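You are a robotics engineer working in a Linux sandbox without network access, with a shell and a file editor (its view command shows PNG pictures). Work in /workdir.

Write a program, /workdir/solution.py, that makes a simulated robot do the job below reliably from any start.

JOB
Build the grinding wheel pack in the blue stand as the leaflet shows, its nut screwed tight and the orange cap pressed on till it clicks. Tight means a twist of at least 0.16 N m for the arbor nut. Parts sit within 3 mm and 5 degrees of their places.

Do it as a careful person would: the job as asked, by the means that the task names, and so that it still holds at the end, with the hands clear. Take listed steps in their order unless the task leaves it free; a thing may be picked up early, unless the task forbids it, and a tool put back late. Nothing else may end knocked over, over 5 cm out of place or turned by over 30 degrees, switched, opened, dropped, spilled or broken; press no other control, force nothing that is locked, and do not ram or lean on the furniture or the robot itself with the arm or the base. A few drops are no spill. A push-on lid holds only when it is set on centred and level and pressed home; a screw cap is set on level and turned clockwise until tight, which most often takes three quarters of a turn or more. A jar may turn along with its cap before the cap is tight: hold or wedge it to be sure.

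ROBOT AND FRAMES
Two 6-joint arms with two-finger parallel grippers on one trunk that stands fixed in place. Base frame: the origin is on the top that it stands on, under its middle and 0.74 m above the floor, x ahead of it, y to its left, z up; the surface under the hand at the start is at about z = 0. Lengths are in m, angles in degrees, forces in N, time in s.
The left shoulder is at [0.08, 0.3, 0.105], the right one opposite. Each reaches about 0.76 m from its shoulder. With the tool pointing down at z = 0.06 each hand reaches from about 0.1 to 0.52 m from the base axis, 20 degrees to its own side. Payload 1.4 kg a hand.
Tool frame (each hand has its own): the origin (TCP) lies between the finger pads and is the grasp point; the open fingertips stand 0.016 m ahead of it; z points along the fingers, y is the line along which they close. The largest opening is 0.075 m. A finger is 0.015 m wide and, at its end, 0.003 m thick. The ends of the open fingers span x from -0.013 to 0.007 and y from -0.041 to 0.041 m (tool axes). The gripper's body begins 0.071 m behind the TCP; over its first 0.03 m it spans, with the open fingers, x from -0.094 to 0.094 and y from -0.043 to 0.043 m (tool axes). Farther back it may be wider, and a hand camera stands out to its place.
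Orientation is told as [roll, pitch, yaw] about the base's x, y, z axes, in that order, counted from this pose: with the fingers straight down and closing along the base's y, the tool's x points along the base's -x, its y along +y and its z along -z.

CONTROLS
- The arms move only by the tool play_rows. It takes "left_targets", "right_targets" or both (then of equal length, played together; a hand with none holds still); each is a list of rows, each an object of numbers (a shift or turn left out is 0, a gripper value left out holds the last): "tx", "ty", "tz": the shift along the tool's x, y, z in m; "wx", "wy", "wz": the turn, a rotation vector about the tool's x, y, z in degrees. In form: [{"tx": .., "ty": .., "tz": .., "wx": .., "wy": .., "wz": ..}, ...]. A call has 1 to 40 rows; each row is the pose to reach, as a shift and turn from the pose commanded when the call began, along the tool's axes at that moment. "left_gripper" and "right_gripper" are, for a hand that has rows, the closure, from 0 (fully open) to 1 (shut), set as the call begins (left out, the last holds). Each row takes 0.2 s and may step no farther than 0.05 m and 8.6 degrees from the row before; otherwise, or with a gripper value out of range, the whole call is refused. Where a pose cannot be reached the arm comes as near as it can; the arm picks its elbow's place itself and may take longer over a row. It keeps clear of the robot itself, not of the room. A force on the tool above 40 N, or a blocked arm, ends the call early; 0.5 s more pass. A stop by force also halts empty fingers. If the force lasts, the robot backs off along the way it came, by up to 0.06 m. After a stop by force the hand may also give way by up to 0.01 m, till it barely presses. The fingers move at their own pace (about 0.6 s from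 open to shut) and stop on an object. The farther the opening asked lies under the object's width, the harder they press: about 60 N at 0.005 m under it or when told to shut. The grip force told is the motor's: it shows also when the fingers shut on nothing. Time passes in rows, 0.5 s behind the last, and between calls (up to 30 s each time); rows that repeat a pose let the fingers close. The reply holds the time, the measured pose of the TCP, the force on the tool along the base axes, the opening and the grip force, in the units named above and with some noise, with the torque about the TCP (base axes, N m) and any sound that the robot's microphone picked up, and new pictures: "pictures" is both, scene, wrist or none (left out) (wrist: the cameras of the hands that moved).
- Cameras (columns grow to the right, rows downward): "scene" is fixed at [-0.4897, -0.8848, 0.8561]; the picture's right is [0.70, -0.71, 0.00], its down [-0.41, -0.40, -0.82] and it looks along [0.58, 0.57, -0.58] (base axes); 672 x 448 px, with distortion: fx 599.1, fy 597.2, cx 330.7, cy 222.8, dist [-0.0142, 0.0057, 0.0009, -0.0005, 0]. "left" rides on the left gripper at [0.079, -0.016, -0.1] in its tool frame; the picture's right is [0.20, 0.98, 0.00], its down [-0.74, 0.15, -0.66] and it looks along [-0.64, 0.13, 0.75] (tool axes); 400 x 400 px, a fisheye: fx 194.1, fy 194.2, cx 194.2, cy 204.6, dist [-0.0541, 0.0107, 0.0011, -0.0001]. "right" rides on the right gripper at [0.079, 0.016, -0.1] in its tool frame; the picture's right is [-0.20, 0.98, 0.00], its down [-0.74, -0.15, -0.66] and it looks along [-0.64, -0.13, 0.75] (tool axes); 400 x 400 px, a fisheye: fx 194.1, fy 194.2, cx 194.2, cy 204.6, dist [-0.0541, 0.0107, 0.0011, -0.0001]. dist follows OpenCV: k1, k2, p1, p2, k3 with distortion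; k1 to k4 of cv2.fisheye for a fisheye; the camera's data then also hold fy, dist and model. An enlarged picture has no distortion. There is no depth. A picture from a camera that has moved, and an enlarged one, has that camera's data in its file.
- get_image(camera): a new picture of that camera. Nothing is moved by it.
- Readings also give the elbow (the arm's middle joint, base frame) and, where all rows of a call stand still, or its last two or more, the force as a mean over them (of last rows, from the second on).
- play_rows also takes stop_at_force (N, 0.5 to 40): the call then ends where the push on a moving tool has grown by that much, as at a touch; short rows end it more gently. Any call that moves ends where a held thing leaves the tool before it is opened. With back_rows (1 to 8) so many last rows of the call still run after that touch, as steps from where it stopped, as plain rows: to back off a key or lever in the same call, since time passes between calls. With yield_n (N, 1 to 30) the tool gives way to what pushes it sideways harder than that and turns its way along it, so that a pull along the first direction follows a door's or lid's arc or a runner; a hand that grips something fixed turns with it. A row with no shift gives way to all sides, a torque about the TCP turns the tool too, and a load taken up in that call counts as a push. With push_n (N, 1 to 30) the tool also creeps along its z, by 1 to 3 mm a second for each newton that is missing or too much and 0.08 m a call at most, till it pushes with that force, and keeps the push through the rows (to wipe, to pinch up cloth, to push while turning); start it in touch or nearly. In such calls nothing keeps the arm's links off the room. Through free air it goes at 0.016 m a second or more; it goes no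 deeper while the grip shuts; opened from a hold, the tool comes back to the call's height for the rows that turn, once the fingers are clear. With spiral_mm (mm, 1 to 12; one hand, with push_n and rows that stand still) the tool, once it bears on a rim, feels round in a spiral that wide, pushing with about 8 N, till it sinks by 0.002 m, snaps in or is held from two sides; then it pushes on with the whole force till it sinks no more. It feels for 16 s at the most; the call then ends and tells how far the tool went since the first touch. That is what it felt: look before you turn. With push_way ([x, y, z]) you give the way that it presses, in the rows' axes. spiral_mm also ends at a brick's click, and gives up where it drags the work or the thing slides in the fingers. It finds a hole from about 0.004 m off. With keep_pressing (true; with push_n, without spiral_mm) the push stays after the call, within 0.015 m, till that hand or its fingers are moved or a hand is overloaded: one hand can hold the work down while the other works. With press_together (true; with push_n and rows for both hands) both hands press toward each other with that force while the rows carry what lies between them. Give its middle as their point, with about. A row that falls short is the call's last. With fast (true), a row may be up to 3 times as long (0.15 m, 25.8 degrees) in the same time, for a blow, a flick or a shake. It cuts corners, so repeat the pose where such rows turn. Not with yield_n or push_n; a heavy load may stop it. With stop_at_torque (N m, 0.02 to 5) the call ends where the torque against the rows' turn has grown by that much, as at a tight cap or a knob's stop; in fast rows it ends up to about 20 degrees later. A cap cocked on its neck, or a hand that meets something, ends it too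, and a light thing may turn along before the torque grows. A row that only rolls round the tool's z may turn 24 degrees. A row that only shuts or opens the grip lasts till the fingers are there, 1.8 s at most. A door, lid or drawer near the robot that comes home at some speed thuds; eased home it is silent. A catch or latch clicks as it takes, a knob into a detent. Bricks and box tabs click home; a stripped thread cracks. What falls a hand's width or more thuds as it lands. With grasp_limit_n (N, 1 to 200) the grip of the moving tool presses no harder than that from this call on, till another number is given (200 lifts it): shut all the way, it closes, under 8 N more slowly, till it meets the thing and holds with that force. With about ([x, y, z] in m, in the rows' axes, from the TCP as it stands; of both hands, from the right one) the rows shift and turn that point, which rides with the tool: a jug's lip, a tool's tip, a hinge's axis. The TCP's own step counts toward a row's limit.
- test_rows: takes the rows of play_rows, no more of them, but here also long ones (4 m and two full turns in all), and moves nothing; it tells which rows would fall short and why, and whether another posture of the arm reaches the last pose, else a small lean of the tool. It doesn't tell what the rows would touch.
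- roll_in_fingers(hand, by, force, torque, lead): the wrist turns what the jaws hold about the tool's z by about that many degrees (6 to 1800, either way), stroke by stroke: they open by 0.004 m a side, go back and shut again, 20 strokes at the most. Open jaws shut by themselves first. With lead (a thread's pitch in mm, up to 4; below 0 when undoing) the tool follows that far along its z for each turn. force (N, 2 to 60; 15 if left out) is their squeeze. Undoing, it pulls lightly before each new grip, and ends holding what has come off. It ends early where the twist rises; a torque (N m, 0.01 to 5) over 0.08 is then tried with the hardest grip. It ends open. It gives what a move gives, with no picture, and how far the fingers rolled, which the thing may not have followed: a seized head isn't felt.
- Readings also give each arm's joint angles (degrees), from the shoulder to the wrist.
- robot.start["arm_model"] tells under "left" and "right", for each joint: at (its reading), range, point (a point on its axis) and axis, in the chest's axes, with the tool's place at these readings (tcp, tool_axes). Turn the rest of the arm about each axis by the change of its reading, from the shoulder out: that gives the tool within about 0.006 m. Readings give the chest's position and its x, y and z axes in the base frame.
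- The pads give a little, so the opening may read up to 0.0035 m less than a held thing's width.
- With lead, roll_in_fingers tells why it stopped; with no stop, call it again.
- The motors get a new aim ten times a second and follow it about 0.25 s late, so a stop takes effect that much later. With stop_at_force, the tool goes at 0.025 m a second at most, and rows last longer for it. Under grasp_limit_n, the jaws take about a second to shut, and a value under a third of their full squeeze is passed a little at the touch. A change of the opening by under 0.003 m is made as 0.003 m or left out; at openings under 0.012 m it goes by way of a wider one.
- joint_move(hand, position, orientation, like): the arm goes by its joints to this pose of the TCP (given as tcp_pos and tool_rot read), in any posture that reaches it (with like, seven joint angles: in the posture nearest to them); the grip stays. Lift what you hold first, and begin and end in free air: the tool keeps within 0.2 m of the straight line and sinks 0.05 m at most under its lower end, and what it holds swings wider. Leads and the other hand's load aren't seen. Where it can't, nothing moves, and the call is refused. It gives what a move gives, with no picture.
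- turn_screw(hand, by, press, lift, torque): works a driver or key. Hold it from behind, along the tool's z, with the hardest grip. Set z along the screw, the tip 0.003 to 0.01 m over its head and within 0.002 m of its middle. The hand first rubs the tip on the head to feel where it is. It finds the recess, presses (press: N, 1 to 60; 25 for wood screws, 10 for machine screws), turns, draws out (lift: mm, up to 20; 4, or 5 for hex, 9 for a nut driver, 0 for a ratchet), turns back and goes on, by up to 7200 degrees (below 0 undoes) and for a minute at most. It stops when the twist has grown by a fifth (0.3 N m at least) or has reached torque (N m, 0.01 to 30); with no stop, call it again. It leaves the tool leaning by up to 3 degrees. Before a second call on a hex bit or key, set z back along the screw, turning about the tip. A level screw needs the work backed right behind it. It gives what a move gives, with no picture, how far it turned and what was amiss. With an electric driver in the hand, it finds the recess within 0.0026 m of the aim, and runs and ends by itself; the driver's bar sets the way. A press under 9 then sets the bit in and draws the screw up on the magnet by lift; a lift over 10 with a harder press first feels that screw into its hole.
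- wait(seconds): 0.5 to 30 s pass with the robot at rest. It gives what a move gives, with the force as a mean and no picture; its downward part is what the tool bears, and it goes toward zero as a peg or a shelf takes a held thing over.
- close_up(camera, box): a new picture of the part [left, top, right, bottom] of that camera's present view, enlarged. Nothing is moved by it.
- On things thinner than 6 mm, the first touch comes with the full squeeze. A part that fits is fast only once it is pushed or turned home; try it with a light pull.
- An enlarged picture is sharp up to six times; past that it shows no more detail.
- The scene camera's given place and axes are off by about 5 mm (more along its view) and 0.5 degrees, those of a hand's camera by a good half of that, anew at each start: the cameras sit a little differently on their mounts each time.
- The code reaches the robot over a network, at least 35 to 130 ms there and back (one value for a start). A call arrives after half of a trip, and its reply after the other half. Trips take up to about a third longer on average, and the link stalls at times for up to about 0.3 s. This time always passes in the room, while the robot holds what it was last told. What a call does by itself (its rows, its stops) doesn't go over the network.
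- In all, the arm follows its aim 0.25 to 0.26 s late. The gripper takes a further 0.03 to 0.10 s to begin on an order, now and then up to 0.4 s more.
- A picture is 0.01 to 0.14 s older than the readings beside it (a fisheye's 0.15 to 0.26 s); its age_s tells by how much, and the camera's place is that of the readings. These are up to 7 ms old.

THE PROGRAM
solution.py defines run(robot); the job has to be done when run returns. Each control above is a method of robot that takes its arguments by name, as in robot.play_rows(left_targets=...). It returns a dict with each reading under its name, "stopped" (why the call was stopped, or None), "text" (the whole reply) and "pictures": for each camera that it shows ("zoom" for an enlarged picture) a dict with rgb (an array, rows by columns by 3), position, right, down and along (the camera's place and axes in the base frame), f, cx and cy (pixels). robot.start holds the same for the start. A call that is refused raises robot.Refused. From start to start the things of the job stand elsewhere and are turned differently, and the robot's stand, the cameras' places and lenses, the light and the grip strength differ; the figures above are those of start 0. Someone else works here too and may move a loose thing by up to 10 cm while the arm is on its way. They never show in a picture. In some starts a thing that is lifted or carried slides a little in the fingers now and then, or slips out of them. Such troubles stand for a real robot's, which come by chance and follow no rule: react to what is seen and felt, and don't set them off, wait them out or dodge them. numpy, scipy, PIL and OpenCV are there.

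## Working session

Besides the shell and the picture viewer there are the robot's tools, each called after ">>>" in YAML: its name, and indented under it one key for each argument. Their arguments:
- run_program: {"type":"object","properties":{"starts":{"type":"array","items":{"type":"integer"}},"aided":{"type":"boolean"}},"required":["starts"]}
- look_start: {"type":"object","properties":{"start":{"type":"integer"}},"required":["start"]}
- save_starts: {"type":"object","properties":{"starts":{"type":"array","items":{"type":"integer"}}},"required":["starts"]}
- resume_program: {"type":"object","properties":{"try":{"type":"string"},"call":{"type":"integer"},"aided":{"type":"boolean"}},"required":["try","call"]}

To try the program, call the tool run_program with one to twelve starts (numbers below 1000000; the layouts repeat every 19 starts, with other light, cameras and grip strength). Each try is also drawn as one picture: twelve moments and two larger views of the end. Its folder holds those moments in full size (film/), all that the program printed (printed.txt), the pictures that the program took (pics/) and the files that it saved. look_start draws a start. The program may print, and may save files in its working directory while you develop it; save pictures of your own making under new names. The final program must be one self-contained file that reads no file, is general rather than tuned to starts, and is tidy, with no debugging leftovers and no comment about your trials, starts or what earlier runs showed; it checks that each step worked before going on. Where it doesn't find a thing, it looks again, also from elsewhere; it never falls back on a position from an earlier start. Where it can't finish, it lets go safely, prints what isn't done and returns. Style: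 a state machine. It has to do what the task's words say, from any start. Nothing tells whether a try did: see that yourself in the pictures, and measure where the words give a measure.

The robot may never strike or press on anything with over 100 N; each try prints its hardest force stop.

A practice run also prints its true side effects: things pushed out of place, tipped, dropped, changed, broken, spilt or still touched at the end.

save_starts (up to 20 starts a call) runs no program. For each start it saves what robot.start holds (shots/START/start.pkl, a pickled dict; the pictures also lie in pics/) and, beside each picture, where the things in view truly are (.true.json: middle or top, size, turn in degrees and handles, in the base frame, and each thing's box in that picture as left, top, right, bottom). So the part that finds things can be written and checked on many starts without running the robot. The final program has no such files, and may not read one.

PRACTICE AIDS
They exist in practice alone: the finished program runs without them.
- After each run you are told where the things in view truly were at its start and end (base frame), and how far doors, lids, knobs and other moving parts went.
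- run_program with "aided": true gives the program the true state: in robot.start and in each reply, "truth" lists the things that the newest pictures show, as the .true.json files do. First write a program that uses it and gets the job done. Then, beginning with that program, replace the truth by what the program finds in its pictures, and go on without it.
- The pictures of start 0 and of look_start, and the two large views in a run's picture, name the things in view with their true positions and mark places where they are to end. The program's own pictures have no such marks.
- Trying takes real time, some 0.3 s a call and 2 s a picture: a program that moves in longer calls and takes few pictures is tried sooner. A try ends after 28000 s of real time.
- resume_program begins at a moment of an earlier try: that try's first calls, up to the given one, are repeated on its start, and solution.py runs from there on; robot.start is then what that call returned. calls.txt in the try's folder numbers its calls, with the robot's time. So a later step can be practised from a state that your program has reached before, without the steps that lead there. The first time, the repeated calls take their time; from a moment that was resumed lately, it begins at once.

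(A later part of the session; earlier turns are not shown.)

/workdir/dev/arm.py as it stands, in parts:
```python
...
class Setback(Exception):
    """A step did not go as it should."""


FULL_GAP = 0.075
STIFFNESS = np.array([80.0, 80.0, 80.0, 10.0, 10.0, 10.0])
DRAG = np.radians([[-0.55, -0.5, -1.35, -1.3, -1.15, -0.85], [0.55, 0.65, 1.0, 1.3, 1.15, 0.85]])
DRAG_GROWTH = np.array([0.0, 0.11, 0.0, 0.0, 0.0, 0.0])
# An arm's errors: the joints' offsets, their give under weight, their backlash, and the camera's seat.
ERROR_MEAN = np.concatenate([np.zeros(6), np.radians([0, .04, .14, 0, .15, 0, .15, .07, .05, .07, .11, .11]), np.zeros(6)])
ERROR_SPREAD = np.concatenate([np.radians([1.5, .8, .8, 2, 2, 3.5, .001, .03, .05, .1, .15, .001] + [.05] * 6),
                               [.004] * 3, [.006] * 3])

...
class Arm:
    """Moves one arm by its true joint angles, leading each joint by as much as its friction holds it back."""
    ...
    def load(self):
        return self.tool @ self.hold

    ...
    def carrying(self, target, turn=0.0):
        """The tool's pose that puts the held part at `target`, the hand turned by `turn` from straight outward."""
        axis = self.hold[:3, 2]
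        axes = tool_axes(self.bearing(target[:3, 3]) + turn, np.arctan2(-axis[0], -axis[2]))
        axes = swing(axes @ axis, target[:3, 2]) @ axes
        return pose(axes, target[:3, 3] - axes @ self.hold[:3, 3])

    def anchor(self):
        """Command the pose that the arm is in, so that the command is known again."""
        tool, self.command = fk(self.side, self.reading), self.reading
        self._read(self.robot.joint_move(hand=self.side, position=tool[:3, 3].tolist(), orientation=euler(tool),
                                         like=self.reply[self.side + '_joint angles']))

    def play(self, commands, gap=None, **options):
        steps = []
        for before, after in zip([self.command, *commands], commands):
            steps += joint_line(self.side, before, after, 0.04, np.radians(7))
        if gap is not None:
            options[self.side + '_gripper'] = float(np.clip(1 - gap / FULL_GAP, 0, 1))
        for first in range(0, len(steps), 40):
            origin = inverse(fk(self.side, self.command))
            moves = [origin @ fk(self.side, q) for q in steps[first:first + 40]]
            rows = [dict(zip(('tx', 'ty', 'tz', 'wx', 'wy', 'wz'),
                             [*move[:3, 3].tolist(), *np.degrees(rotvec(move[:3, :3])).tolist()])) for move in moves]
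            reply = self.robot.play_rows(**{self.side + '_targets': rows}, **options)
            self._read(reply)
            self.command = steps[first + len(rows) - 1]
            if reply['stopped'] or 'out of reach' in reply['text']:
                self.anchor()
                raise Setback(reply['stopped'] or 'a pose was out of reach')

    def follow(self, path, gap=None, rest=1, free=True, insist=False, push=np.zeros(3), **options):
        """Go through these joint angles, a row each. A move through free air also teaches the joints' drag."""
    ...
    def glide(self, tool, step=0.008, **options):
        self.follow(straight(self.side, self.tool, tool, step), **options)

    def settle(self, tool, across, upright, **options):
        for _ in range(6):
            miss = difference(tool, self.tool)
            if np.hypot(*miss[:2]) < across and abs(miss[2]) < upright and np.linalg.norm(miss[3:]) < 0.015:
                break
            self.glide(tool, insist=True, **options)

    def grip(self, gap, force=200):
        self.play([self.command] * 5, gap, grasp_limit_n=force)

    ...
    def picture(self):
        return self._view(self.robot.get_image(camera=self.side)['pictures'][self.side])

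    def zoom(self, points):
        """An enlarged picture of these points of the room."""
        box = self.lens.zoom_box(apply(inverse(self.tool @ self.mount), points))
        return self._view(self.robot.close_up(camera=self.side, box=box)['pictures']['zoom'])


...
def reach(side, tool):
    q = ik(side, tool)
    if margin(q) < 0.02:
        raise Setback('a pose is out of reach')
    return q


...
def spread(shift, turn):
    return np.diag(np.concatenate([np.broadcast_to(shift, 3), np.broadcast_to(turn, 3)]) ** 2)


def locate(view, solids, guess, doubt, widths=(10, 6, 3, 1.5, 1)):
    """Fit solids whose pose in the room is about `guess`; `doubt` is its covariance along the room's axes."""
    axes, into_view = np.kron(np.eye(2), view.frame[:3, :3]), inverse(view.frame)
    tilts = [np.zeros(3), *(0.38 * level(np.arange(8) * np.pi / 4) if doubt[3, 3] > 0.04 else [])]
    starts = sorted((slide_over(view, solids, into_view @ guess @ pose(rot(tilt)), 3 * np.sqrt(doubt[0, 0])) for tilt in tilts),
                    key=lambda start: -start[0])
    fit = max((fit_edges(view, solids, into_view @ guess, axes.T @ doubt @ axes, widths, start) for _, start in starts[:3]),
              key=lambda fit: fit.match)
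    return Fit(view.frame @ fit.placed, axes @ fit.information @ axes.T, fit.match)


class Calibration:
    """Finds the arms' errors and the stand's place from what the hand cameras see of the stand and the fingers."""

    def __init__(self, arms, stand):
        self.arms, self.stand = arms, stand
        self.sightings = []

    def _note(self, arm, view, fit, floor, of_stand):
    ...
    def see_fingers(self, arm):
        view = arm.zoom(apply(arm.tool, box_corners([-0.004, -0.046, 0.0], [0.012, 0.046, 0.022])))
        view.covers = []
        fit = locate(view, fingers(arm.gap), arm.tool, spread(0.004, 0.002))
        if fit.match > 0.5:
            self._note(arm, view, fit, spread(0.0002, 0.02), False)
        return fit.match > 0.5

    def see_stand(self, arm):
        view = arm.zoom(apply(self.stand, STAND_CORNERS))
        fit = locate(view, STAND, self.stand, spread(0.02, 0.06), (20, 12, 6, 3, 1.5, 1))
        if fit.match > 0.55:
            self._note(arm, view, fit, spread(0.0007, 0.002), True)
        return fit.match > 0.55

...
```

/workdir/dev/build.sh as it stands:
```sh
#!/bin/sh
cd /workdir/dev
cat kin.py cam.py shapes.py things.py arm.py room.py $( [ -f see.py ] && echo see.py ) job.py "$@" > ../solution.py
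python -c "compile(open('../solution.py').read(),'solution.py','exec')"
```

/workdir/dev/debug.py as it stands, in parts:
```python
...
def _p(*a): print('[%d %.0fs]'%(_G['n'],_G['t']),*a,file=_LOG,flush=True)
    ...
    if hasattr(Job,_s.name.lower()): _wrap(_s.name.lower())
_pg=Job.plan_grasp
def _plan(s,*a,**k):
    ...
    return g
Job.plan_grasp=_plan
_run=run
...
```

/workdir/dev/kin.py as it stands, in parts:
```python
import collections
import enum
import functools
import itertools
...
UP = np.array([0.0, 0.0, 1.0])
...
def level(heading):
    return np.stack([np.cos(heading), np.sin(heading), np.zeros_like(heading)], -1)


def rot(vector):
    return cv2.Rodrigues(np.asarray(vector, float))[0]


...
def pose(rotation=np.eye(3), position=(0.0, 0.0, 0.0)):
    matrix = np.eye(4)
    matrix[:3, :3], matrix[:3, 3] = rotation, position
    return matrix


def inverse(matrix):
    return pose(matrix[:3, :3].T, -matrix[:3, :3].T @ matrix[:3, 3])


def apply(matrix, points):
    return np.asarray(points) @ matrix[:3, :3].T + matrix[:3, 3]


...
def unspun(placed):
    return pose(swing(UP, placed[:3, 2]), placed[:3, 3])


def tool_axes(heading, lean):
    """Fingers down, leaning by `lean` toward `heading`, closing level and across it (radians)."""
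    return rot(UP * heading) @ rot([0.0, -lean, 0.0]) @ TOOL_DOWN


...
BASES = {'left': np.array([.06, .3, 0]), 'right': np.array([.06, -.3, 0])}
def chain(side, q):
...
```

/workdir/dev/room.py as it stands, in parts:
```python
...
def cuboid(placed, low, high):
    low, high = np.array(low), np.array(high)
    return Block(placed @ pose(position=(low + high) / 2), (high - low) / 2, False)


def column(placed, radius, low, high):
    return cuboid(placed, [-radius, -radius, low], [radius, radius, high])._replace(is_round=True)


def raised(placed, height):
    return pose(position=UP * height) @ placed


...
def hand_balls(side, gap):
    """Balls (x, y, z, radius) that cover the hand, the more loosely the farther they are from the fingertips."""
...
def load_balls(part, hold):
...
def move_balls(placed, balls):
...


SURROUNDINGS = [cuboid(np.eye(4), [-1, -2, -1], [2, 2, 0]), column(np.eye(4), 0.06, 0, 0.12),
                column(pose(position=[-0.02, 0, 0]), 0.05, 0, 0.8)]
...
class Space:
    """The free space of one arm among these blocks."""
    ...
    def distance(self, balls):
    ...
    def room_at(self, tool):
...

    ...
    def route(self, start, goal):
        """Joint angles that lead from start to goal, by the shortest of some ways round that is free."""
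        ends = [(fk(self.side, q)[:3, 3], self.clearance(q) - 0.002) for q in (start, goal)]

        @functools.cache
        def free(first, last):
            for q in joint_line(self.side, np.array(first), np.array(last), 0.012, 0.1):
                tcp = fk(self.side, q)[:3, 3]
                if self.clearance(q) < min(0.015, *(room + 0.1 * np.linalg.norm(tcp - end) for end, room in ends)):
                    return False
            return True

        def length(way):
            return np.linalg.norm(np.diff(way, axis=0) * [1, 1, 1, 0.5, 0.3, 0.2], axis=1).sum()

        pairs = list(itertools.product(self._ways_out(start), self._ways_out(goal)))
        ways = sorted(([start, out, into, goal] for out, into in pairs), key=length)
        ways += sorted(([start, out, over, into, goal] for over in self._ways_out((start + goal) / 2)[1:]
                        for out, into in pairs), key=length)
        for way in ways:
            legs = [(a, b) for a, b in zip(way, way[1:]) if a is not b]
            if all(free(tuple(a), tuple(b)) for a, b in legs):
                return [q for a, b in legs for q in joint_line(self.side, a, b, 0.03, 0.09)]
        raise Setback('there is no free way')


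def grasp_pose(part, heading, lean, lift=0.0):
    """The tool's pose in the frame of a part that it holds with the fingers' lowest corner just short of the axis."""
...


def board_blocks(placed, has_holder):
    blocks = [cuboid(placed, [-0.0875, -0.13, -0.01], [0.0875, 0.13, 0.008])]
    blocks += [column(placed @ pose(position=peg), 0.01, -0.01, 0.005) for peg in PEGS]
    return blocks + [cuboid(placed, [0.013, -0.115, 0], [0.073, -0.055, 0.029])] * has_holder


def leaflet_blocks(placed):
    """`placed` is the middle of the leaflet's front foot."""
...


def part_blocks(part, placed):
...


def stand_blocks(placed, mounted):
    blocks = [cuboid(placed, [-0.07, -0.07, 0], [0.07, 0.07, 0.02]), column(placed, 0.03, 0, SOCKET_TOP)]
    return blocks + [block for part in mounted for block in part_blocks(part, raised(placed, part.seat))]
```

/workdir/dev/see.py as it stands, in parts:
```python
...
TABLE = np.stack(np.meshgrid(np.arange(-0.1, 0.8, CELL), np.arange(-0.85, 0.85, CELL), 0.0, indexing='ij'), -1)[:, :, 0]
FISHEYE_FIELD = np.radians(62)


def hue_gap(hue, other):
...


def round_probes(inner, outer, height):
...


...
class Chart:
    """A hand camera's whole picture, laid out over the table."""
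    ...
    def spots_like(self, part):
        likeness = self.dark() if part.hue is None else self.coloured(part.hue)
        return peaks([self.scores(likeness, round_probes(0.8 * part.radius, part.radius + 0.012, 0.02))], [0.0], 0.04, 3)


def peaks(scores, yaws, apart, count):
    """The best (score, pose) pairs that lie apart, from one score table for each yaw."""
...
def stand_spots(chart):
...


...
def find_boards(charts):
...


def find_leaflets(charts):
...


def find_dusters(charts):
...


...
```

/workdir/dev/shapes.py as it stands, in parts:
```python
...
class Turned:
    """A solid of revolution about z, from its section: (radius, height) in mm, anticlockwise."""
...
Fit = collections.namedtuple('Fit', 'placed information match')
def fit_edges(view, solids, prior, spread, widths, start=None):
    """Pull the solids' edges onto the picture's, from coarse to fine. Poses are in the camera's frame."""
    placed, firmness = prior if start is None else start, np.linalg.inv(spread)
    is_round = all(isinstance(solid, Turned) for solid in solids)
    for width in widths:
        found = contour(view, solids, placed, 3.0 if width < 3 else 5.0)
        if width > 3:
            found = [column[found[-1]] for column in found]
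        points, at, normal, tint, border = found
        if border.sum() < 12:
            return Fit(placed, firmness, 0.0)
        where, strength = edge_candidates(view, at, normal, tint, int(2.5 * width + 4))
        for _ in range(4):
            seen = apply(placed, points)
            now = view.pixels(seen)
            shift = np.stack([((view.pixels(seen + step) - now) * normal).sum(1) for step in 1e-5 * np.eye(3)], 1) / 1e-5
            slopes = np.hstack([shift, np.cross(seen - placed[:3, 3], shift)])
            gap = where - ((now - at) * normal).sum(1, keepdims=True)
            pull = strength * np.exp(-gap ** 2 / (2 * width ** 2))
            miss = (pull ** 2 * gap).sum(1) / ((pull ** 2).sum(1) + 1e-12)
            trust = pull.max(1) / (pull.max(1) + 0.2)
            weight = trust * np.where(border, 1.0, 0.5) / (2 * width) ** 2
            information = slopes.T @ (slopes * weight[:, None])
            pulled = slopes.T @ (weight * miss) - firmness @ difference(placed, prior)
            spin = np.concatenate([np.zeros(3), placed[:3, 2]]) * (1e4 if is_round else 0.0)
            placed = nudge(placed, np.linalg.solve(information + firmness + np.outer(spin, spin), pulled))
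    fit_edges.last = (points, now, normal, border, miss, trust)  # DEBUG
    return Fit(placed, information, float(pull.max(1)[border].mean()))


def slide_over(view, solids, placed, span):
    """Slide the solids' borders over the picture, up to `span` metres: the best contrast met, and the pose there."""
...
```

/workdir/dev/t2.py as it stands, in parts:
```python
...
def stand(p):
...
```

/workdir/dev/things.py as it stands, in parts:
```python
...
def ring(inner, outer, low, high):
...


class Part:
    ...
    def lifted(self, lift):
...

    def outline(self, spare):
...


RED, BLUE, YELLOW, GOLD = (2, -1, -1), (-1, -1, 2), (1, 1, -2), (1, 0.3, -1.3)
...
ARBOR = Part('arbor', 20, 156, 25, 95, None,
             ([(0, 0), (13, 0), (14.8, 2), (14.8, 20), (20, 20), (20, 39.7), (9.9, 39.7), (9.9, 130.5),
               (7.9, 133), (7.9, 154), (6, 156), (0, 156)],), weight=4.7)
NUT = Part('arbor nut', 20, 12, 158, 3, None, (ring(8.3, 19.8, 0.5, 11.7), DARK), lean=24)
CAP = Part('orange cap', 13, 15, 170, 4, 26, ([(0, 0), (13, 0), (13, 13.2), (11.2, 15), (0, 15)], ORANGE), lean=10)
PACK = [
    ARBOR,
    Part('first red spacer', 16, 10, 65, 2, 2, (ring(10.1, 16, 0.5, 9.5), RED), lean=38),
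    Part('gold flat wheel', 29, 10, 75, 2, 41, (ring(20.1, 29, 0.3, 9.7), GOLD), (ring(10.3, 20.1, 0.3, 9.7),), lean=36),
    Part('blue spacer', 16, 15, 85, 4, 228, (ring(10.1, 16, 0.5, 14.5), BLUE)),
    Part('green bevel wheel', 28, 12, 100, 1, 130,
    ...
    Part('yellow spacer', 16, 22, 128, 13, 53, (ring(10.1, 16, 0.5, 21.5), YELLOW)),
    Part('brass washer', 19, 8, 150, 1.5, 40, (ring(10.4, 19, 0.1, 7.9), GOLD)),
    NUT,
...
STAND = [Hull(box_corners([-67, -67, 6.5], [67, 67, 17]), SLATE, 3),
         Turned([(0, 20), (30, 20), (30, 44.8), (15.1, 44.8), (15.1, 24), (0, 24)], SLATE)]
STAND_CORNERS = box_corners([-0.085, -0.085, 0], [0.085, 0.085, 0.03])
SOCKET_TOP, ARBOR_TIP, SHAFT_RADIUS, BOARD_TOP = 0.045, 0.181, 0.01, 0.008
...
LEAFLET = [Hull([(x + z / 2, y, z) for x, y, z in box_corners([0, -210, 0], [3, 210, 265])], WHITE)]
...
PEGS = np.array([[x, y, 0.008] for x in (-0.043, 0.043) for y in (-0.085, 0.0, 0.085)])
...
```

View /tmp/a.png

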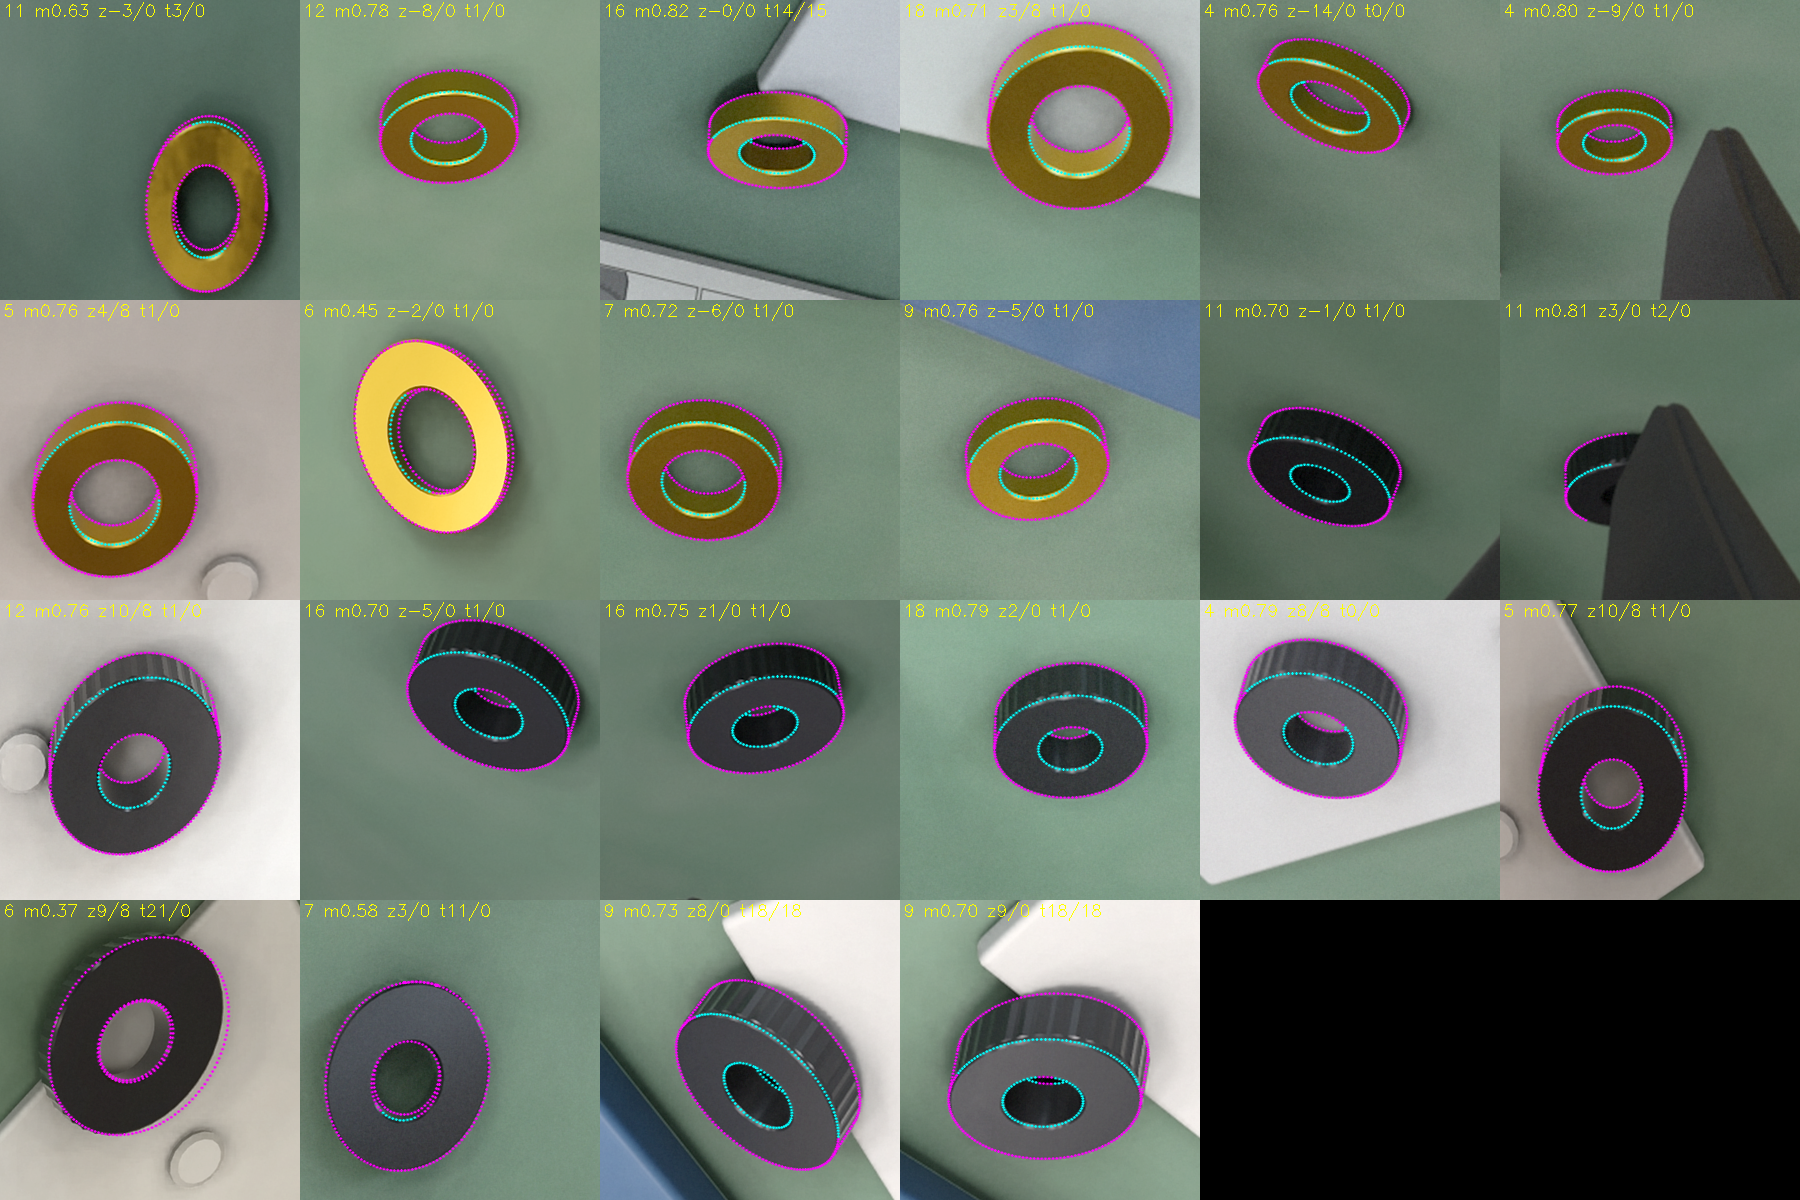

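```bash
cd /workdir/dev && python - <<'EOF'
import re
s=open('things.py').read()
s=s.replace("(ring(10.4, 19, 0.1, 7.9), GOLD)","(ring(10.4, 18.8, 0.3, 7.7), GOLD)").replace("'arbor nut', 20, 12, 158,","'arbor nut', 20, 12, 159,").replace("'orange cap', 13, 15, 170,","'orange cap', 13, 15, 173.5,")
open('things.py','w').write(s)
s=open('arm.py').read()
old=s[s.index("    tilts = [np.zeros(3)"):s.index("    return Fit(view.frame @ fit.placed")]
new='''    tilts = [np.zeros(3), *(0.38 * level(np.arange(8) * np.pi / 4) if doubt[3, 3] > 0.04 else [])]
    starts = [slide_over(view, solids, into_view @ guess @ pose(rot(tilt)), 3 * np.sqrt(doubt[0, 0])) for tilt in tilts]
    starts[1:] = sorted(starts[1:], key=lambda start: -start[0])[:2]
    fit = max((fit_edges(view, solids, into_view @ guess, axes.T @ doubt @ axes, widths, start) for _, start in starts),
              key=lambda fit: fit.match)
'''
s=s.replace(old,new)
s=s.replace('''    def see_stand(self, arm):
        view = arm.zoom(apply(self.stand, STAND_CORNERS))
        fit = locate(view, STAND, self.stand, spread(0.02, 0.06), (20, 12, 6, 3, 1.5, 1))
        if fit.match > 0.55:
''','''    def see_stand(self, arm, guess):
        view = arm.zoom(apply(guess, STAND_CORNERS))
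        fit = locate(view, STAND, guess, spread(0.02, 0.08), (20, 12, 6, 3, 1.5, 1))
        if fit.match > 0.55:
            self.stand = guess if self.stand is None else self.stand
''').replace('''    def __init__(self, arms, stand):
        self.arms, self.stand = arms, stand
        self.sightings = []
''','''    def __init__(self, arms):
        self.arms, self.stand, self.sightings = arms, None, []
''')
open('arm.py','w').write(s)
s=open('shapes.py').read()
s=s.replace("    fit_edges.last = (points, now, normal, border, miss, trust)  # DEBUG\n","")
open('shapes.py','w').write(s)
EOF
cat > job.py <<'EOF'


# ---------------------------------------------------------------- what is known of the bench, and moving about on it

Grasp = collections.namedtuple('Grasp', 'arm heading lean lift mounts')
HOVER = 0.012
HIGH_VIEW, NEAR_VIEW, FAR_VIEW = (0.24, 0.22, 0.35), (0.19, 0.15, 0.0), (0.38, 0.2, 0.45)
THREAD_START, THREAD_PITCH, STROKE = 0.168, 0.0015, np.radians(55)


def grip_width(part):
    return 2 * (SHAFT_RADIUS if part is ARBOR else part.radius)


def open_gap(part):
    return min(FULL_GAP, grip_width(part) + (0.03 if part is ARBOR else 0.014))


def approach(part, placed, tool):
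    return pose(position=placed[:3, 2] * (part.height - part.pinch + 0.025)) @ tool


def apart(first, second):
    return float(np.hypot(*(first[:2, 3] - second[:2, 3])))


def station(arm, heading, out, height, lean, turn=0.0):
    return pose(tool_axes(heading + turn, lean), BASES[arm.side] + level(heading) * out + UP * height)


class Bench:
    def __init__(self, robot):
        self.robot = robot
        self.arms = [Arm(robot, side) for side in BASES]
        self.arm = self.arms[0]
        self.stand = self.axis = None
        self.boards, self.leaflets, self.dusters = [], [], []
        self.lying, self.last_seen, self.mounted, self.tried = {}, {}, [], []

    @property
    def left(self):
        return PACK[len(self.mounted):]

    @property
    def part(self):
        return self.left[0]

    def blocks(self, without=None):
        blocks = SURROUNDINGS + [column(duster, 0.11, 0, 0.065) for duster in self.dusters]
        blocks += [block for board in self.boards for block in board_blocks(*board)]
        blocks += [block for leaflet in self.leaflets for block in leaflet_blocks(leaflet)]
        blocks += [block for part, placed in self.lying.items() if part is not without for block in part_blocks(part, placed)]
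        return blocks + (stand_blocks(self.stand, self.mounted) if self.stand is not None else [])

    def space(self, arm, gap=None, without=None, alone=False):
        blocks, hand = self.blocks(without), hand_balls(arm.side, arm.gap if gap is None else gap)
        if not alone:
            other = self.arms[arm is self.arms[0]]
            blocks.append(cuboid(other.tool, [-0.1, -0.05, -0.22], [0.1, 0.05, 0.016]))
            blocks.append(cuboid(chain(other.side, other.q)[2], [-0.03, -0.06, 0.32], [0.31, 0.06, 0.47]))
            if arm.part:
                hand = np.concatenate([hand, load_balls(arm.part, arm.hold)])
        return Space(arm.side, blocks, hand)

    def travel(self, tool, gap=None):
        arm = self.arm
        arm.follow(self.space(arm, gap).route(arm.q, reach(arm.side, tool)), gap)

    def park(self):
        arm, space = self.arm, self.space(self.arm)
        poses = [station(arm, np.sign(BASES[arm.side][1]) * heading, 0.23, 0.25, 0.5) for heading in (0.9, 0.6, 0.3, 0.0)]
        self.travel(max(poses, key=lambda tool: min(space.room_at(tool), 0.02)), FULL_GAP)

    def use(self, arm):
        if arm is not self.arm:
            self.park()
        self.arm = arm
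        return arm

    def tour(self, stations):
        """Bring a hand to each of these (arm, pose) pairs that is free."""
        for arm, tool in stations:
            if self.space(arm, FULL_GAP, alone=True).room_at(tool) > 0.005:
                with contextlib.suppress(NoWay):
                    self.use(arm)
                    self.travel(tool, FULL_GAP)
                    yield arm

    def outlooks(self, *views, shift=0.0):
        return [(arm, station(arm, (heading + shift) * (-1) ** k, *view))
                for k, view in enumerate(views) for arm in self.arms for heading in np.linspace(-1.25, 1.25, 5)]

    def pack_solids(self):
        return STAND + [solid for part in self.mounted for solid in part.lifted(part.seat)]

    def chart(self):
        view = self.arm.picture()
        view.covers += [(LEAFLET, inverse(view.frame) @ leaflet) for leaflet in self.leaflets]
        if self.mounted:
            view.covers.append((PACK_COVER, inverse(view.frame) @ self.stand))
        return Chart(view)

    def look_at(self, part, guess, doubt):
        view = self.arm.zoom(apply(guess, part.outline(0.006 + 2 * np.sqrt(doubt[0, 0]))))
        fit = locate(view, part.solids, guess, doubt)
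        if fit.match < 0.37 or colour_share(view, part, fit.placed) < 0.5:
            raise Lost(f'the {part.name} is not where it was expected')
        return unspun(fit.placed)

    def look_at_load(self):
        arm = self.arm
        arm.hold = inverse(arm.tool) @ self.look_at(arm.part, arm.load, spread(0.003, 0.08))

    def look_at_stand(self):
        arm = self.arm
        view = arm.zoom(apply(self.stand, STAND_CORNERS))
        if arm.part:
            view.covers.append((arm.part.solids, inverse(view.frame) @ arm.load))
        fit = locate(view, self.pack_solids(), self.stand, spread(0.005, [0.005, 0.005, 0.03]), (12, 6, 3, 1.5, 1))
        if fit.match < 0.4:
            raise Setback('the stand is not where it was')
        self.axis = fit.placed

    def is_taken(self, spot):
        return any(apart(spot, placed) < part.radius + 0.01 for part, placed in self.lying.items())

    def scan(self):
        """Look for the missing parts from where the hand is."""
        chart, missing = self.chart(), [part for part in self.left if part not in self.lying]
        spots = [(*spot, part) for part in missing if part is not ARBOR for spot in chart.spots_like(part)]
        if ARBOR in missing:
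            spots += [(*spot, ARBOR) for spot in chart.arbor_spots([board for board, _ in self.boards])]
        looked = []
        for _, spot, part in sorted(spots, key=lambda spot: -spot[0]):
            if part in self.lying or self.is_taken(spot) or any(apart(spot, other) < 0.02 and alike(part, kind) for other, kind in looked):
                continue
            looked.append((spot, part))
            view = self.arm.zoom(apply(spot, part.outline(0.03)))
            found = identify(view, [other for other in self.left if alike(part, other)], spot)
            if found and not self.is_taken(found[1]):
                twins = [other for other in self.left if other.sections == found[0].sections]
                self.note(min(twins, key=lambda twin: twin in self.lying), found[1])

    def note(self, part, placed):
        self.lying[part] = self.last_seen[part] = placed
        if part is ARBOR:
            self.boards = [(board, [placed] if apart(board, placed) < 0.13 else holders) for board, holders in self.boards]
        return placed

    def entry(self, part):
        return raised(self.stand, (SOCKET_TOP if part is ARBOR else ARBOR_TIP) + HOVER)

    def leans(self, arm, part):
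        """The leans with which this arm can bring the part over the stand."""
        space, above = self.space(arm, 2 * part.radius, alone=True), raised(self.entry(part), 0.008)
        most = 30 if part in (NUT, CAP) else 42
        headings = arm.bearing(above[:3, 3]) + np.array([-0.6, 0.6] if part is NUT else [0.0])
        return [lean for lean in range(10, most + 1, 2)
                if all(space.room_at(unspun(above) @ grasp_pose(part, heading, np.radians(lean))) > 0 for heading in headings)]

    def plan_grasp(self, part, placed, arms):
        options = []
        for arm in arms:
            space, mounting = self.space(arm, open_gap(part), part, alone=True), self.leans(arm, part)
            lifts = np.arange(0, min(part.height - part.pinch - 0.0035, 0.01), 0.002)
            for lean, turn, lift in itertools.product({*range(-24, 43, 6), *mounting[:1]}, range(-110, 111, 10), lifts):
                grasp = Grasp(arm, arm.bearing(placed[:3, 3]) + np.radians(turn), np.radians(lean), lift, lean in mounting)
                cost = abs(lean - part.lean) + 0.25 * abs(turn) + 5000 * lift + 60 * (not grasp.mounts)
                cost += 40 * np.linalg.norm(placed[:3, 3] - BASES[arm.side])
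                cost += 25 * sum(other.arm is arm and abs(other.heading - grasp.heading) < 0.4 for other in self.tried)
                options.append((cost, space, grasp))
        least, best = np.inf, None
        for cost, space, grasp in sorted(options, key=lambda option: option[0]):
            if cost >= least:
                break
            tool = placed @ grasp_pose(part, *grasp[1:4])
            if min(space.room_at(tool) + 0.002, space.room_at(approach(part, placed, tool)) - 0.005) > 0:
                room = min(space.room_at(pose(position=0.004 * placed[:3, :3] @ way) @ tool) for way in level(np.arange(4) * np.pi / 2))
                cost += min(80, 15000 * max(0.0, 0.0005 - room))
                if cost < least:
                    least, best = cost, grasp
        if best is None:
            raise Setback(f'no hand can get at the {part.name}')
        return best

    def resting(self, part, placed):
        """The part's pose, lifted out of the table or the board if it was seen to lie too low."""
        on_board = any(np.all(np.abs(apply(inverse(board), placed[:3, 3])[:2]) < [0.08, 0.122]) for board, _ in self.boards)
        lowest = placed[2, 3] - part.radius * np.hypot(*placed[:2, 2])
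        return raised(placed, max(0.0, BOARD_TOP * on_board - lowest))

    def plan_rest(self, part):
        """A free place where the holding arm can lay the part down and an arm can take it up for mounting."""
        giver, giving = self.arm, self.space(self.arm, open_gap(part))
        spots = [pose(position=(x, self.stand[1, 3] + y, 0)) for x in np.arange(0.1, 0.46, 0.02) for y in np.arange(-0.46, 0.47, 0.02)]
        spots += [pose(position=apply(board, [0, y, BOARD_TOP])) for board, _ in self.boards for y in (-0.0425, 0.0425)]
        rim = np.column_stack([level(np.arange(12) * np.pi / 6) * (part.radius + 0.02) + UP * 0.003, np.full(12, 0.002)])
        spots = [spot for spot in spots if giving.distance(move_balls(spot, np.concatenate([rim, rim * [0.4, 0.4, 1, 1]]))) > 0]
        options = []
        for taker in self.arms:
            taking = self.space(taker, open_gap(part), alone=True)
            for lean, spot in itertools.product(self.leans(taker, part)[::3], spots):
                span = np.linalg.norm(spot[:3, 3] - BASES[taker.side])
                cost = abs(lean - part.lean) + 200 * abs(span - 0.32) + 30 * np.linalg.norm(spot[:3, 3] - giver.load[:3, 3])
                options.append((cost, taking, spot, spot @ grasp_pose(part, taker.bearing(spot[:3, 3]), np.radians(lean))))
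        for _, taking, spot, tool in sorted(options, key=lambda option: option[0]):
            if taking.room_at(raised(tool, 0.01)) > 0.006:
                for turn in np.radians([0, 30, -30, 60, -60]):
                    if giving.room_at(giver.carrying(raised(spot, 0.015), turn)) > 0.008:
                        return spot, turn
        raise Setback(f'there is no place to lay the {part.name} down')

    def on_axis(self, height, turn=0.0):
        return self.arm.carrying(self.axis @ pose(position=UP * height), turn)

    @property
    def load_height(self):
        return (inverse(self.axis) @ self.arm.load)[2, 3]

    def twist(self, height, start, end, push=0.0, step=0.1):
        """Turn the hand about the arbor, pushing down; gives the torque felt about the arbor at the end."""
        arm = self.arm
        turns = np.linspace(start, end, int(abs(end - start) / step) + 2)[1:]
        arm.follow([reach(arm.side, self.on_axis(height, turn)) for turn in turns], push=-UP * push, free=False)
        force, torque = arm.reply[arm.side + '_ft_force'], arm.reply[arm.side + '_wrist_torque']
        return float((torque + np.cross(arm.tool[:3, 3] - arm.load[:3, 3], force))[2])

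    def let_go(self):
        arm = self.arm
        arm.grip(open_gap(arm.part))
        arm.part = None


# ---------------------------------------------------------------- the job, as a state machine

State = enum.Enum('State', 'RISE CALIBRATE MAP SEARCH PICK PASS_ON ALIGN INSERT SLIDE THREAD SCREW TIGHTEN PRESS CHECK RECOVER FINISH')


class Job(Bench):
    """Each state is a method that does its step, checks it and names the next state."""

    def rise(self):
        for arm in self.arms:
            arm.glide(pose(tool_axes(0, 0.35), [*arm.tool[:2, 3], 0.23]), 0.02, free=False)
            arm.anchor()
        return State.CALIBRATE

    def calibrate(self):
        calibration = Calibration(self.arms)
        for arm in self.arms:
            inward = -np.sign(BASES[arm.side][1])
            for _ in self.tour((arm, station(arm, inward * heading, *HIGH_VIEW)) for heading in (0.65, 0.2, 1.1, -0.3)):
                if any(calibration.see_stand(arm, spot) for _, spot in stand_spots(self.chart())):
                    break
        if calibration.stand is None:
            raise Setback('the blue stand was not found')
        for arm in self.arms:
            bearing, span = arm.bearing(calibration.stand[:3, 3]), np.linalg.norm(calibration.stand[:3, 3] - BASES[arm.side])
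            poses = ((0.25, 0.22, 0.21, 0.4, -0.75), (-0.2, 0.25, 0.21, 0.35, 0.7), (0, 0.2, 0.2, 0.22),
                     (0, span - 0.06, 0.22, 0.75), (0, span - 0.01, 0.2, 0.7 if span > 0.48 else 0.5))
            fingers_seen = 0
            for _ in self.tour((arm, station(arm, bearing + aside, *rest)) for aside, *rest in poses):
                fingers_seen += fingers_seen < 2 and calibration.see_fingers(arm)
                calibration.see_stand(arm, calibration.stand)
        self.stand = calibration.stand
        return State.MAP

    def map(self):
        charts = [self.chart() for _ in self.tour(self.outlooks(HIGH_VIEW))]
        self.boards = [(board, []) for board in find_boards(charts)]
        self.leaflets, self.dusters = find_leaflets(charts), find_dusters(charts)
        return State.SEARCH

    def search(self):
        part = self.part
        stations = self.outlooks(HIGH_VIEW, NEAR_VIEW, FAR_VIEW)
        if part in self.last_seen:
            stations.sort(key=lambda pair: apart(pair[1], self.last_seen[part]))
        wanted = [part] if part in self.last_seen else self.left
        for _ in self.tour(pair for pair in stations if pair[1][2, 3] > 0.19 or ARBOR in self.last_seen):
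            self.scan()
            if all(other in self.lying for other in wanted):
                break
        if part not in self.lying:
            raise Setback(f'the {part.name} was not found')
        return State.PICK

    def pick(self):
        part = self.part
        if part not in self.lying:
            return State.SEARCH
        placed = self.resting(part, self.lying[part])
        grasp = self.plan_grasp(part, placed, self.arms)
        arm = self.use(grasp.arm)
        self.travel(approach(part, placed, placed @ grasp_pose(part, *grasp[1:4])), open_gap(part))
        placed = self.note(part, self.look_at(part, placed, spread([0.008, 0.008, 0.005], 0.01 if part is ARBOR else 0.3)))
        grasp = self.plan_grasp(part, self.resting(part, placed), [arm])
        self.tried.append(grasp)
        tool = placed @ grasp_pose(part, *grasp[1:4])
        self.travel(approach(part, placed, tool))
        arm.glide(pose(position=0.004 * placed[:3, 2]) @ tool)
        placed = self.note(part, self.look_at(part, placed, spread(0.003, 0.01 if part is ARBOR else 0.05)))
        tool = placed @ grasp_pose(part, *grasp[1:4])
        arm.settle(tool, 0.0015, 0.001, free=False)
        arm.grip(0.0)
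        if not -0.005 < arm.gap - grip_width(part) < 0.002:
            raise Setback(f'the fingers missed the {part.name}')
        arm.part, arm.hold = part, inverse(arm.tool) @ self.lying.pop(part)
        arm.glide(raised(tool, 0.045 if part is ARBOR else 0.025), free=False)
        self.look_at_load()
        return State.ALIGN if grasp.mounts else State.PASS_ON

    def pass_on(self):
        arm, part = self.arm, self.arm.part
        spot, turn = self.plan_rest(part)
        self.travel(arm.carrying(raised(spot, 0.025), turn))
        arm.glide(arm.carrying(raised(spot, -0.002), turn), 0.004, free=False)
        self.let_go()
        self.note(part, spot)
        self.tried = []
        arm.glide(raised(arm.tool, 0.035), free=False)
        return State.PICK

    def align(self):
        arm, part = self.arm, self.part
        self.travel(arm.carrying(raised(self.entry(part), 0.006)))
        arm.glide(arm.carrying(self.entry(part)))
        self.look_at_load()
        self.look_at_stand()
        return {ARBOR: State.INSERT, NUT: State.THREAD, CAP: State.PRESS}.get(part, State.SLIDE)

    def insert(self):
        arm = self.arm
        arm.settle(self.on_axis(SOCKET_TOP + 0.005), 0.001, 0.003)
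        arm.glide(self.on_axis(ARBOR.seat), 0.002, free=False)
        if self.load_height > ARBOR.seat + 0.01:
            raise Setback('the arbor caught on the rim of the socket')
        arm.glide(self.on_axis(ARBOR.seat - 0.002), free=False, push=-UP * ARBOR.weight)
        self.let_go()
        return State.CHECK

    def slide(self):
        arm, part = self.arm, self.part
        arm.settle(self.on_axis(ARBOR_TIP + 0.004), 0.0015, 0.003)
        arm.glide(self.on_axis(ARBOR_TIP - 0.016), 0.003, free=False)
        if self.load_height > ARBOR_TIP - 0.009:
            raise Setback(f'the {part.name} caught on the tip of the arbor')
        lowest = ARBOR_TIP + 0.012 - (0.071 + arm.hold[2, 3]) / -arm.hold[2, 2]
        arm.glide(self.on_axis(max(part.seat + 0.001, lowest)), 0.004, free=False)
        self.let_go()
        return State.CHECK

    def thread(self):
        arm, space = self.arm, self.space(self.arm, alone=True)
        turns = [turn for turn in np.linspace(-STROKE, STROKE, 23) if space.room_at(self.on_axis(ARBOR_TIP + HOVER, turn)) > 0]
        self.stroke = turns[-1], turns[0]
        self.twist(ARBOR_TIP + HOVER, 0.0, turns[-1])
        self.look_at_load()
        self.look_at_stand()
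        arm.settle(self.on_axis(ARBOR_TIP + 0.004, turns[-1]), 0.001, 0.002)
        arm.glide(self.on_axis(THREAD_START, turns[-1]), 0.002, free=False)
        if self.load_height > THREAD_START + 0.006:
            raise Setback('the nut caught on the tip of the arbor')
        self.height = THREAD_START
        return State.SCREW

    def regrip_nut(self, start, end):
        self.arm.grip(open_gap(NUT))
        self.twist(self.height + 0.001, start, end, step=0.12)
        self.arm.settle(self.on_axis(self.height + 0.001, end), 0.0015, 0.0015)
        self.arm.grip(0.0)

    def screw(self):
        first, last = self.stroke
        felt = []
        while len(felt) < 3 or min(felt[-2:]) < np.percentile(felt, 25) + 0.06:
            if len(felt) * (first - last) > 9 * 2 * np.pi:
                break
            if felt:
                self.regrip_nut(last, first)
            self.height = max(NUT.seat, self.height - THREAD_PITCH * (first - last) / (2 * np.pi))
            felt.append(self.twist(self.height + 0.001, first, last, push=10))
            self.twist(self.height + 0.001, last, last)
        return State.TIGHTEN

    def tighten(self):
        height = self.height + 0.001
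        self.arm.grip(open_gap(NUT))
        self.twist(height, self.stroke[1], 0.3)
        idle = self.twist(height, 0.3, -0.3)
        for push in (27, 31):
            self.regrip_nut(-0.3, 0.3)
            self.twist(height, 0.3, 0.3, push / 2)
            felt = self.twist(height, 0.3, -0.3, push) - idle
            self.twist(height, -0.3, -0.3)
            if felt > 0.2:
                break
        self.let_go()
        return State.CHECK

    def press(self):
        arm = self.arm
        arm.settle(self.on_axis(ARBOR_TIP + 0.004), 0.001, 0.003)
        arm.glide(self.on_axis(CAP.seat), 0.002, free=False)
        for push in (6, 12, 18, 24, 30):
            arm.glide(self.on_axis(self.load_height), push=-UP * push, free=False)
            if 'heard' in arm.reply['text']:
                break
        arm.glide(self.on_axis(CAP.seat), free=False)
        self.let_go()
        return State.CHECK

    def check(self):
        arm, part = self.arm, self.part
        arm.glide(self.on_axis(ARBOR_TIP + 0.025 - part.pinch), 0.012)
        self.look_at_stand()
        seat = self.axis @ pose(position=UP * part.seat)
        view = arm.zoom(apply(seat, part.outline(0.02)))
        view.covers.append((self.pack_solids(), inverse(view.frame) @ self.axis))
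        locate(view, part.solids, seat, spread([0.001, 0.001, 0.005], 0.03))
        self.mounted.append(part)
        self.tried, self.setbacks = [], 0
        return State.PICK if self.left else State.FINISH

    def recover(self):
        arm = self.arm
        if arm.part and arm.gap < grip_width(arm.part) - 0.008:
            self.last_seen[arm.part] = arm.load
            arm.part = None
        if not arm.part:
            arm.grip(open_gap(self.part))
        near = self.stand is not None and apart(arm.tool, self.stand) < 0.04
        arm.glide(raised(arm.tool, max(0.0, (0.21 if near else 0.06) - arm.tool[2, 3])), free=False)
        return State.ALIGN if arm.part else State.PICK

    def work(self, state):
        self.setbacks = 0
        while state is not State.FINISH:
            try:
                state = getattr(self, state.name.lower())()
            except Setback as setback:
                if isinstance(setback, Lost):
                    self.lying.pop(self.part, None)
                self.setbacks += 1
                state = State.RECOVER if self.setbacks < 4 and self.stand is not None else State.FINISH
        self.park()
        if self.left:
            print('Not done:', ', '.join(part.name for part in self.left))


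def run(robot):
    Job(robot).work(State.RISE)
EOF
python - <<'EOF'
s=open('kin.py').read(); s=s.replace("import collections\n","import collections\nimport contextlib\n"); open('kin.py','w').write(s)
s=open('arm.py').read(); s=s.replace('''    """A step did not go as it should."""

''','''    """A step did not go as it should."""


class NoWay(Setback):
    """A move was not made, or not all of it, for want of reach or room."""


class Lost(Setback):
    """A part is not where it was believed to be."""

''').replace("raise Setback('a pose is out of reach')","raise NoWay('a pose is out of reach')").replace("raise Setback(reply['stopped'] or 'a pose was out of reach')","raise Setback(reply['stopped']) if reply['stopped'] else NoWay('a pose was out of reach')"); open('arm.py','w').write(s)
s=open('room.py').read(); s=s.replace("raise Setback('there is no free way')","raise NoWay('there is no free way')")
s=s.replace("def board_blocks(placed, has_holder):","def board_blocks(placed, holders):").replace("    return blocks + [cuboid(placed, [0.013, -0.115, 0], [0.073, -0.055, 0.029])] * has_holder","    return blocks + [cuboid(pose(placed[:3, :3], holder[:3, 3] * [1, 1, 0]), [-0.03, -0.03, 0], [0.03, 0.03, 0.029]) for holder in holders]")
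s=s.replace("column(placed, 0.03, 0, SOCKET_TOP)]\n","column(placed, 0.03, 0, SOCKET_TOP)]\n    blocks += [cuboid(unspun(placed), [-1, side - 0.4, -1], [1, side + 0.4, 1]) for side in (-1, 1)]\n")
open('room.py','w').write(s)
s=open('things.py').read(); s=s.replace("STAND_CORNERS =","PACK_COVER = [Turned(ring(0, 36, 45, 190))]\nSTAND_CORNERS ="); open('things.py','w').write(s)
s=open('see.py').read()
s=s.replace('''        return peaks([self.scores(likeness, round_probes(0.8 * part.radius, part.radius + 0.012, 0.02))], [0.0], 0.04, 3)
''','''        scores = self.scores(likeness, round_probes(0.8 * part.radius, part.radius + 0.012, 0.02))
        scores[np.linalg.norm(TABLE - self.view.frame[:3, 3], axis=2) > SIGHT * self.view.frame[2, 3]] = -1
        return [(score, raised(spot, 0.004)) for score, spot in peaks([scores], [0.0], 0.03, 2) if score > (0.6 if part is NUT else 0.35)]

    def arbor_spots(self, boards):
        spots = [pose(position=peg) for board in boards for peg in apply(board, PEGS)]
        seen = [inverse(self.view.frame) @ spot for spot in spots]
        scored = [(slide_over(self.view, ARBOR.solids, placed, 0.01)[0], spot) for spot, placed in zip(spots, seen)
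                  if np.linalg.norm(placed[:3, 3]) < min(1.4 * placed[2, 3], SIGHT * self.view.frame[2, 3])]
        return sorted(scored, key=lambda pair: -pair[0])[:1]
''').replace("FISHEYE_FIELD = np.radians(62)\n","FISHEYE_FIELD = np.radians(62)\nSIGHT = 1.65\n")
s+='''

def alike(part, other):
    return part is other or None not in (part.hue, other.hue) and hue_gap(part.hue, other.hue) < 20


def identify(view, parts, spot):
    """The one of these parts that the picture shows near the spot, with its pose; None if it shows none."""
    fits = [locate(view, part.solids, spot, spread([0.012, 0.012, 0.006], 0.01 if part is ARBOR else 0.3)) for part in parts]
    scores = [fit.match * colour_share(view, part, fit.placed) * (abs(fit.placed[2, 3] - 0.01) < 0.025) for part, fit in zip(parts, fits)]
    best = int(np.argmax(scores))
    return (parts[best], unspun(fits[best].placed)) if scores[best] > 0.43 else None
'''
open('see.py','w').write(s)
EOF
cat >> debug.py <<'EOF'
_note=Bench.note
def _nt(s,part,placed): _p('  note',part.name,placed[:3,3]*1000); return _note(s,part,placed)
Bench.note=_nt
def _tr(*names):
    T=_G['truth']; return ' | '.join('%s %s y%s t%s'%(n[-5:],T[n][0]['centre'],T[n][0]['yaw'],T[n][0]['tilt']) for n in names if n in T)
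_twist=Bench.twist
def _tw(s,height,a,b,push=0.,**k):
    t=_twist(s,height,a,b,push,**k); T=_G['truth']
    if a>b: _p('  twist push %s Tz %.2f z %.1f'%(push,t,s.load_height*1000),_tr('arbor nut','grinding arbor'),'rel %s'%((T['arbor nut'][0]['yaw']-T['grinding arbor'][0]['yaw'])%360) if 'arbor nut' in T else '')
    return t
Bench.twist=_tw
_cs=colour_share
def colour_share(v,part,pl):
    c=_cs(v,part,pl); _p('    colour',part.name,'%.2f'%c); return c
EOF
sed -i 's/_pg=Job.plan_grasp/_pg=Bench.plan_grasp/; s/^Job.plan_grasp=_plan/Bench.plan_grasp=_plan/' debug.py; ./build.sh debug.py
```

```text
(no output)
```

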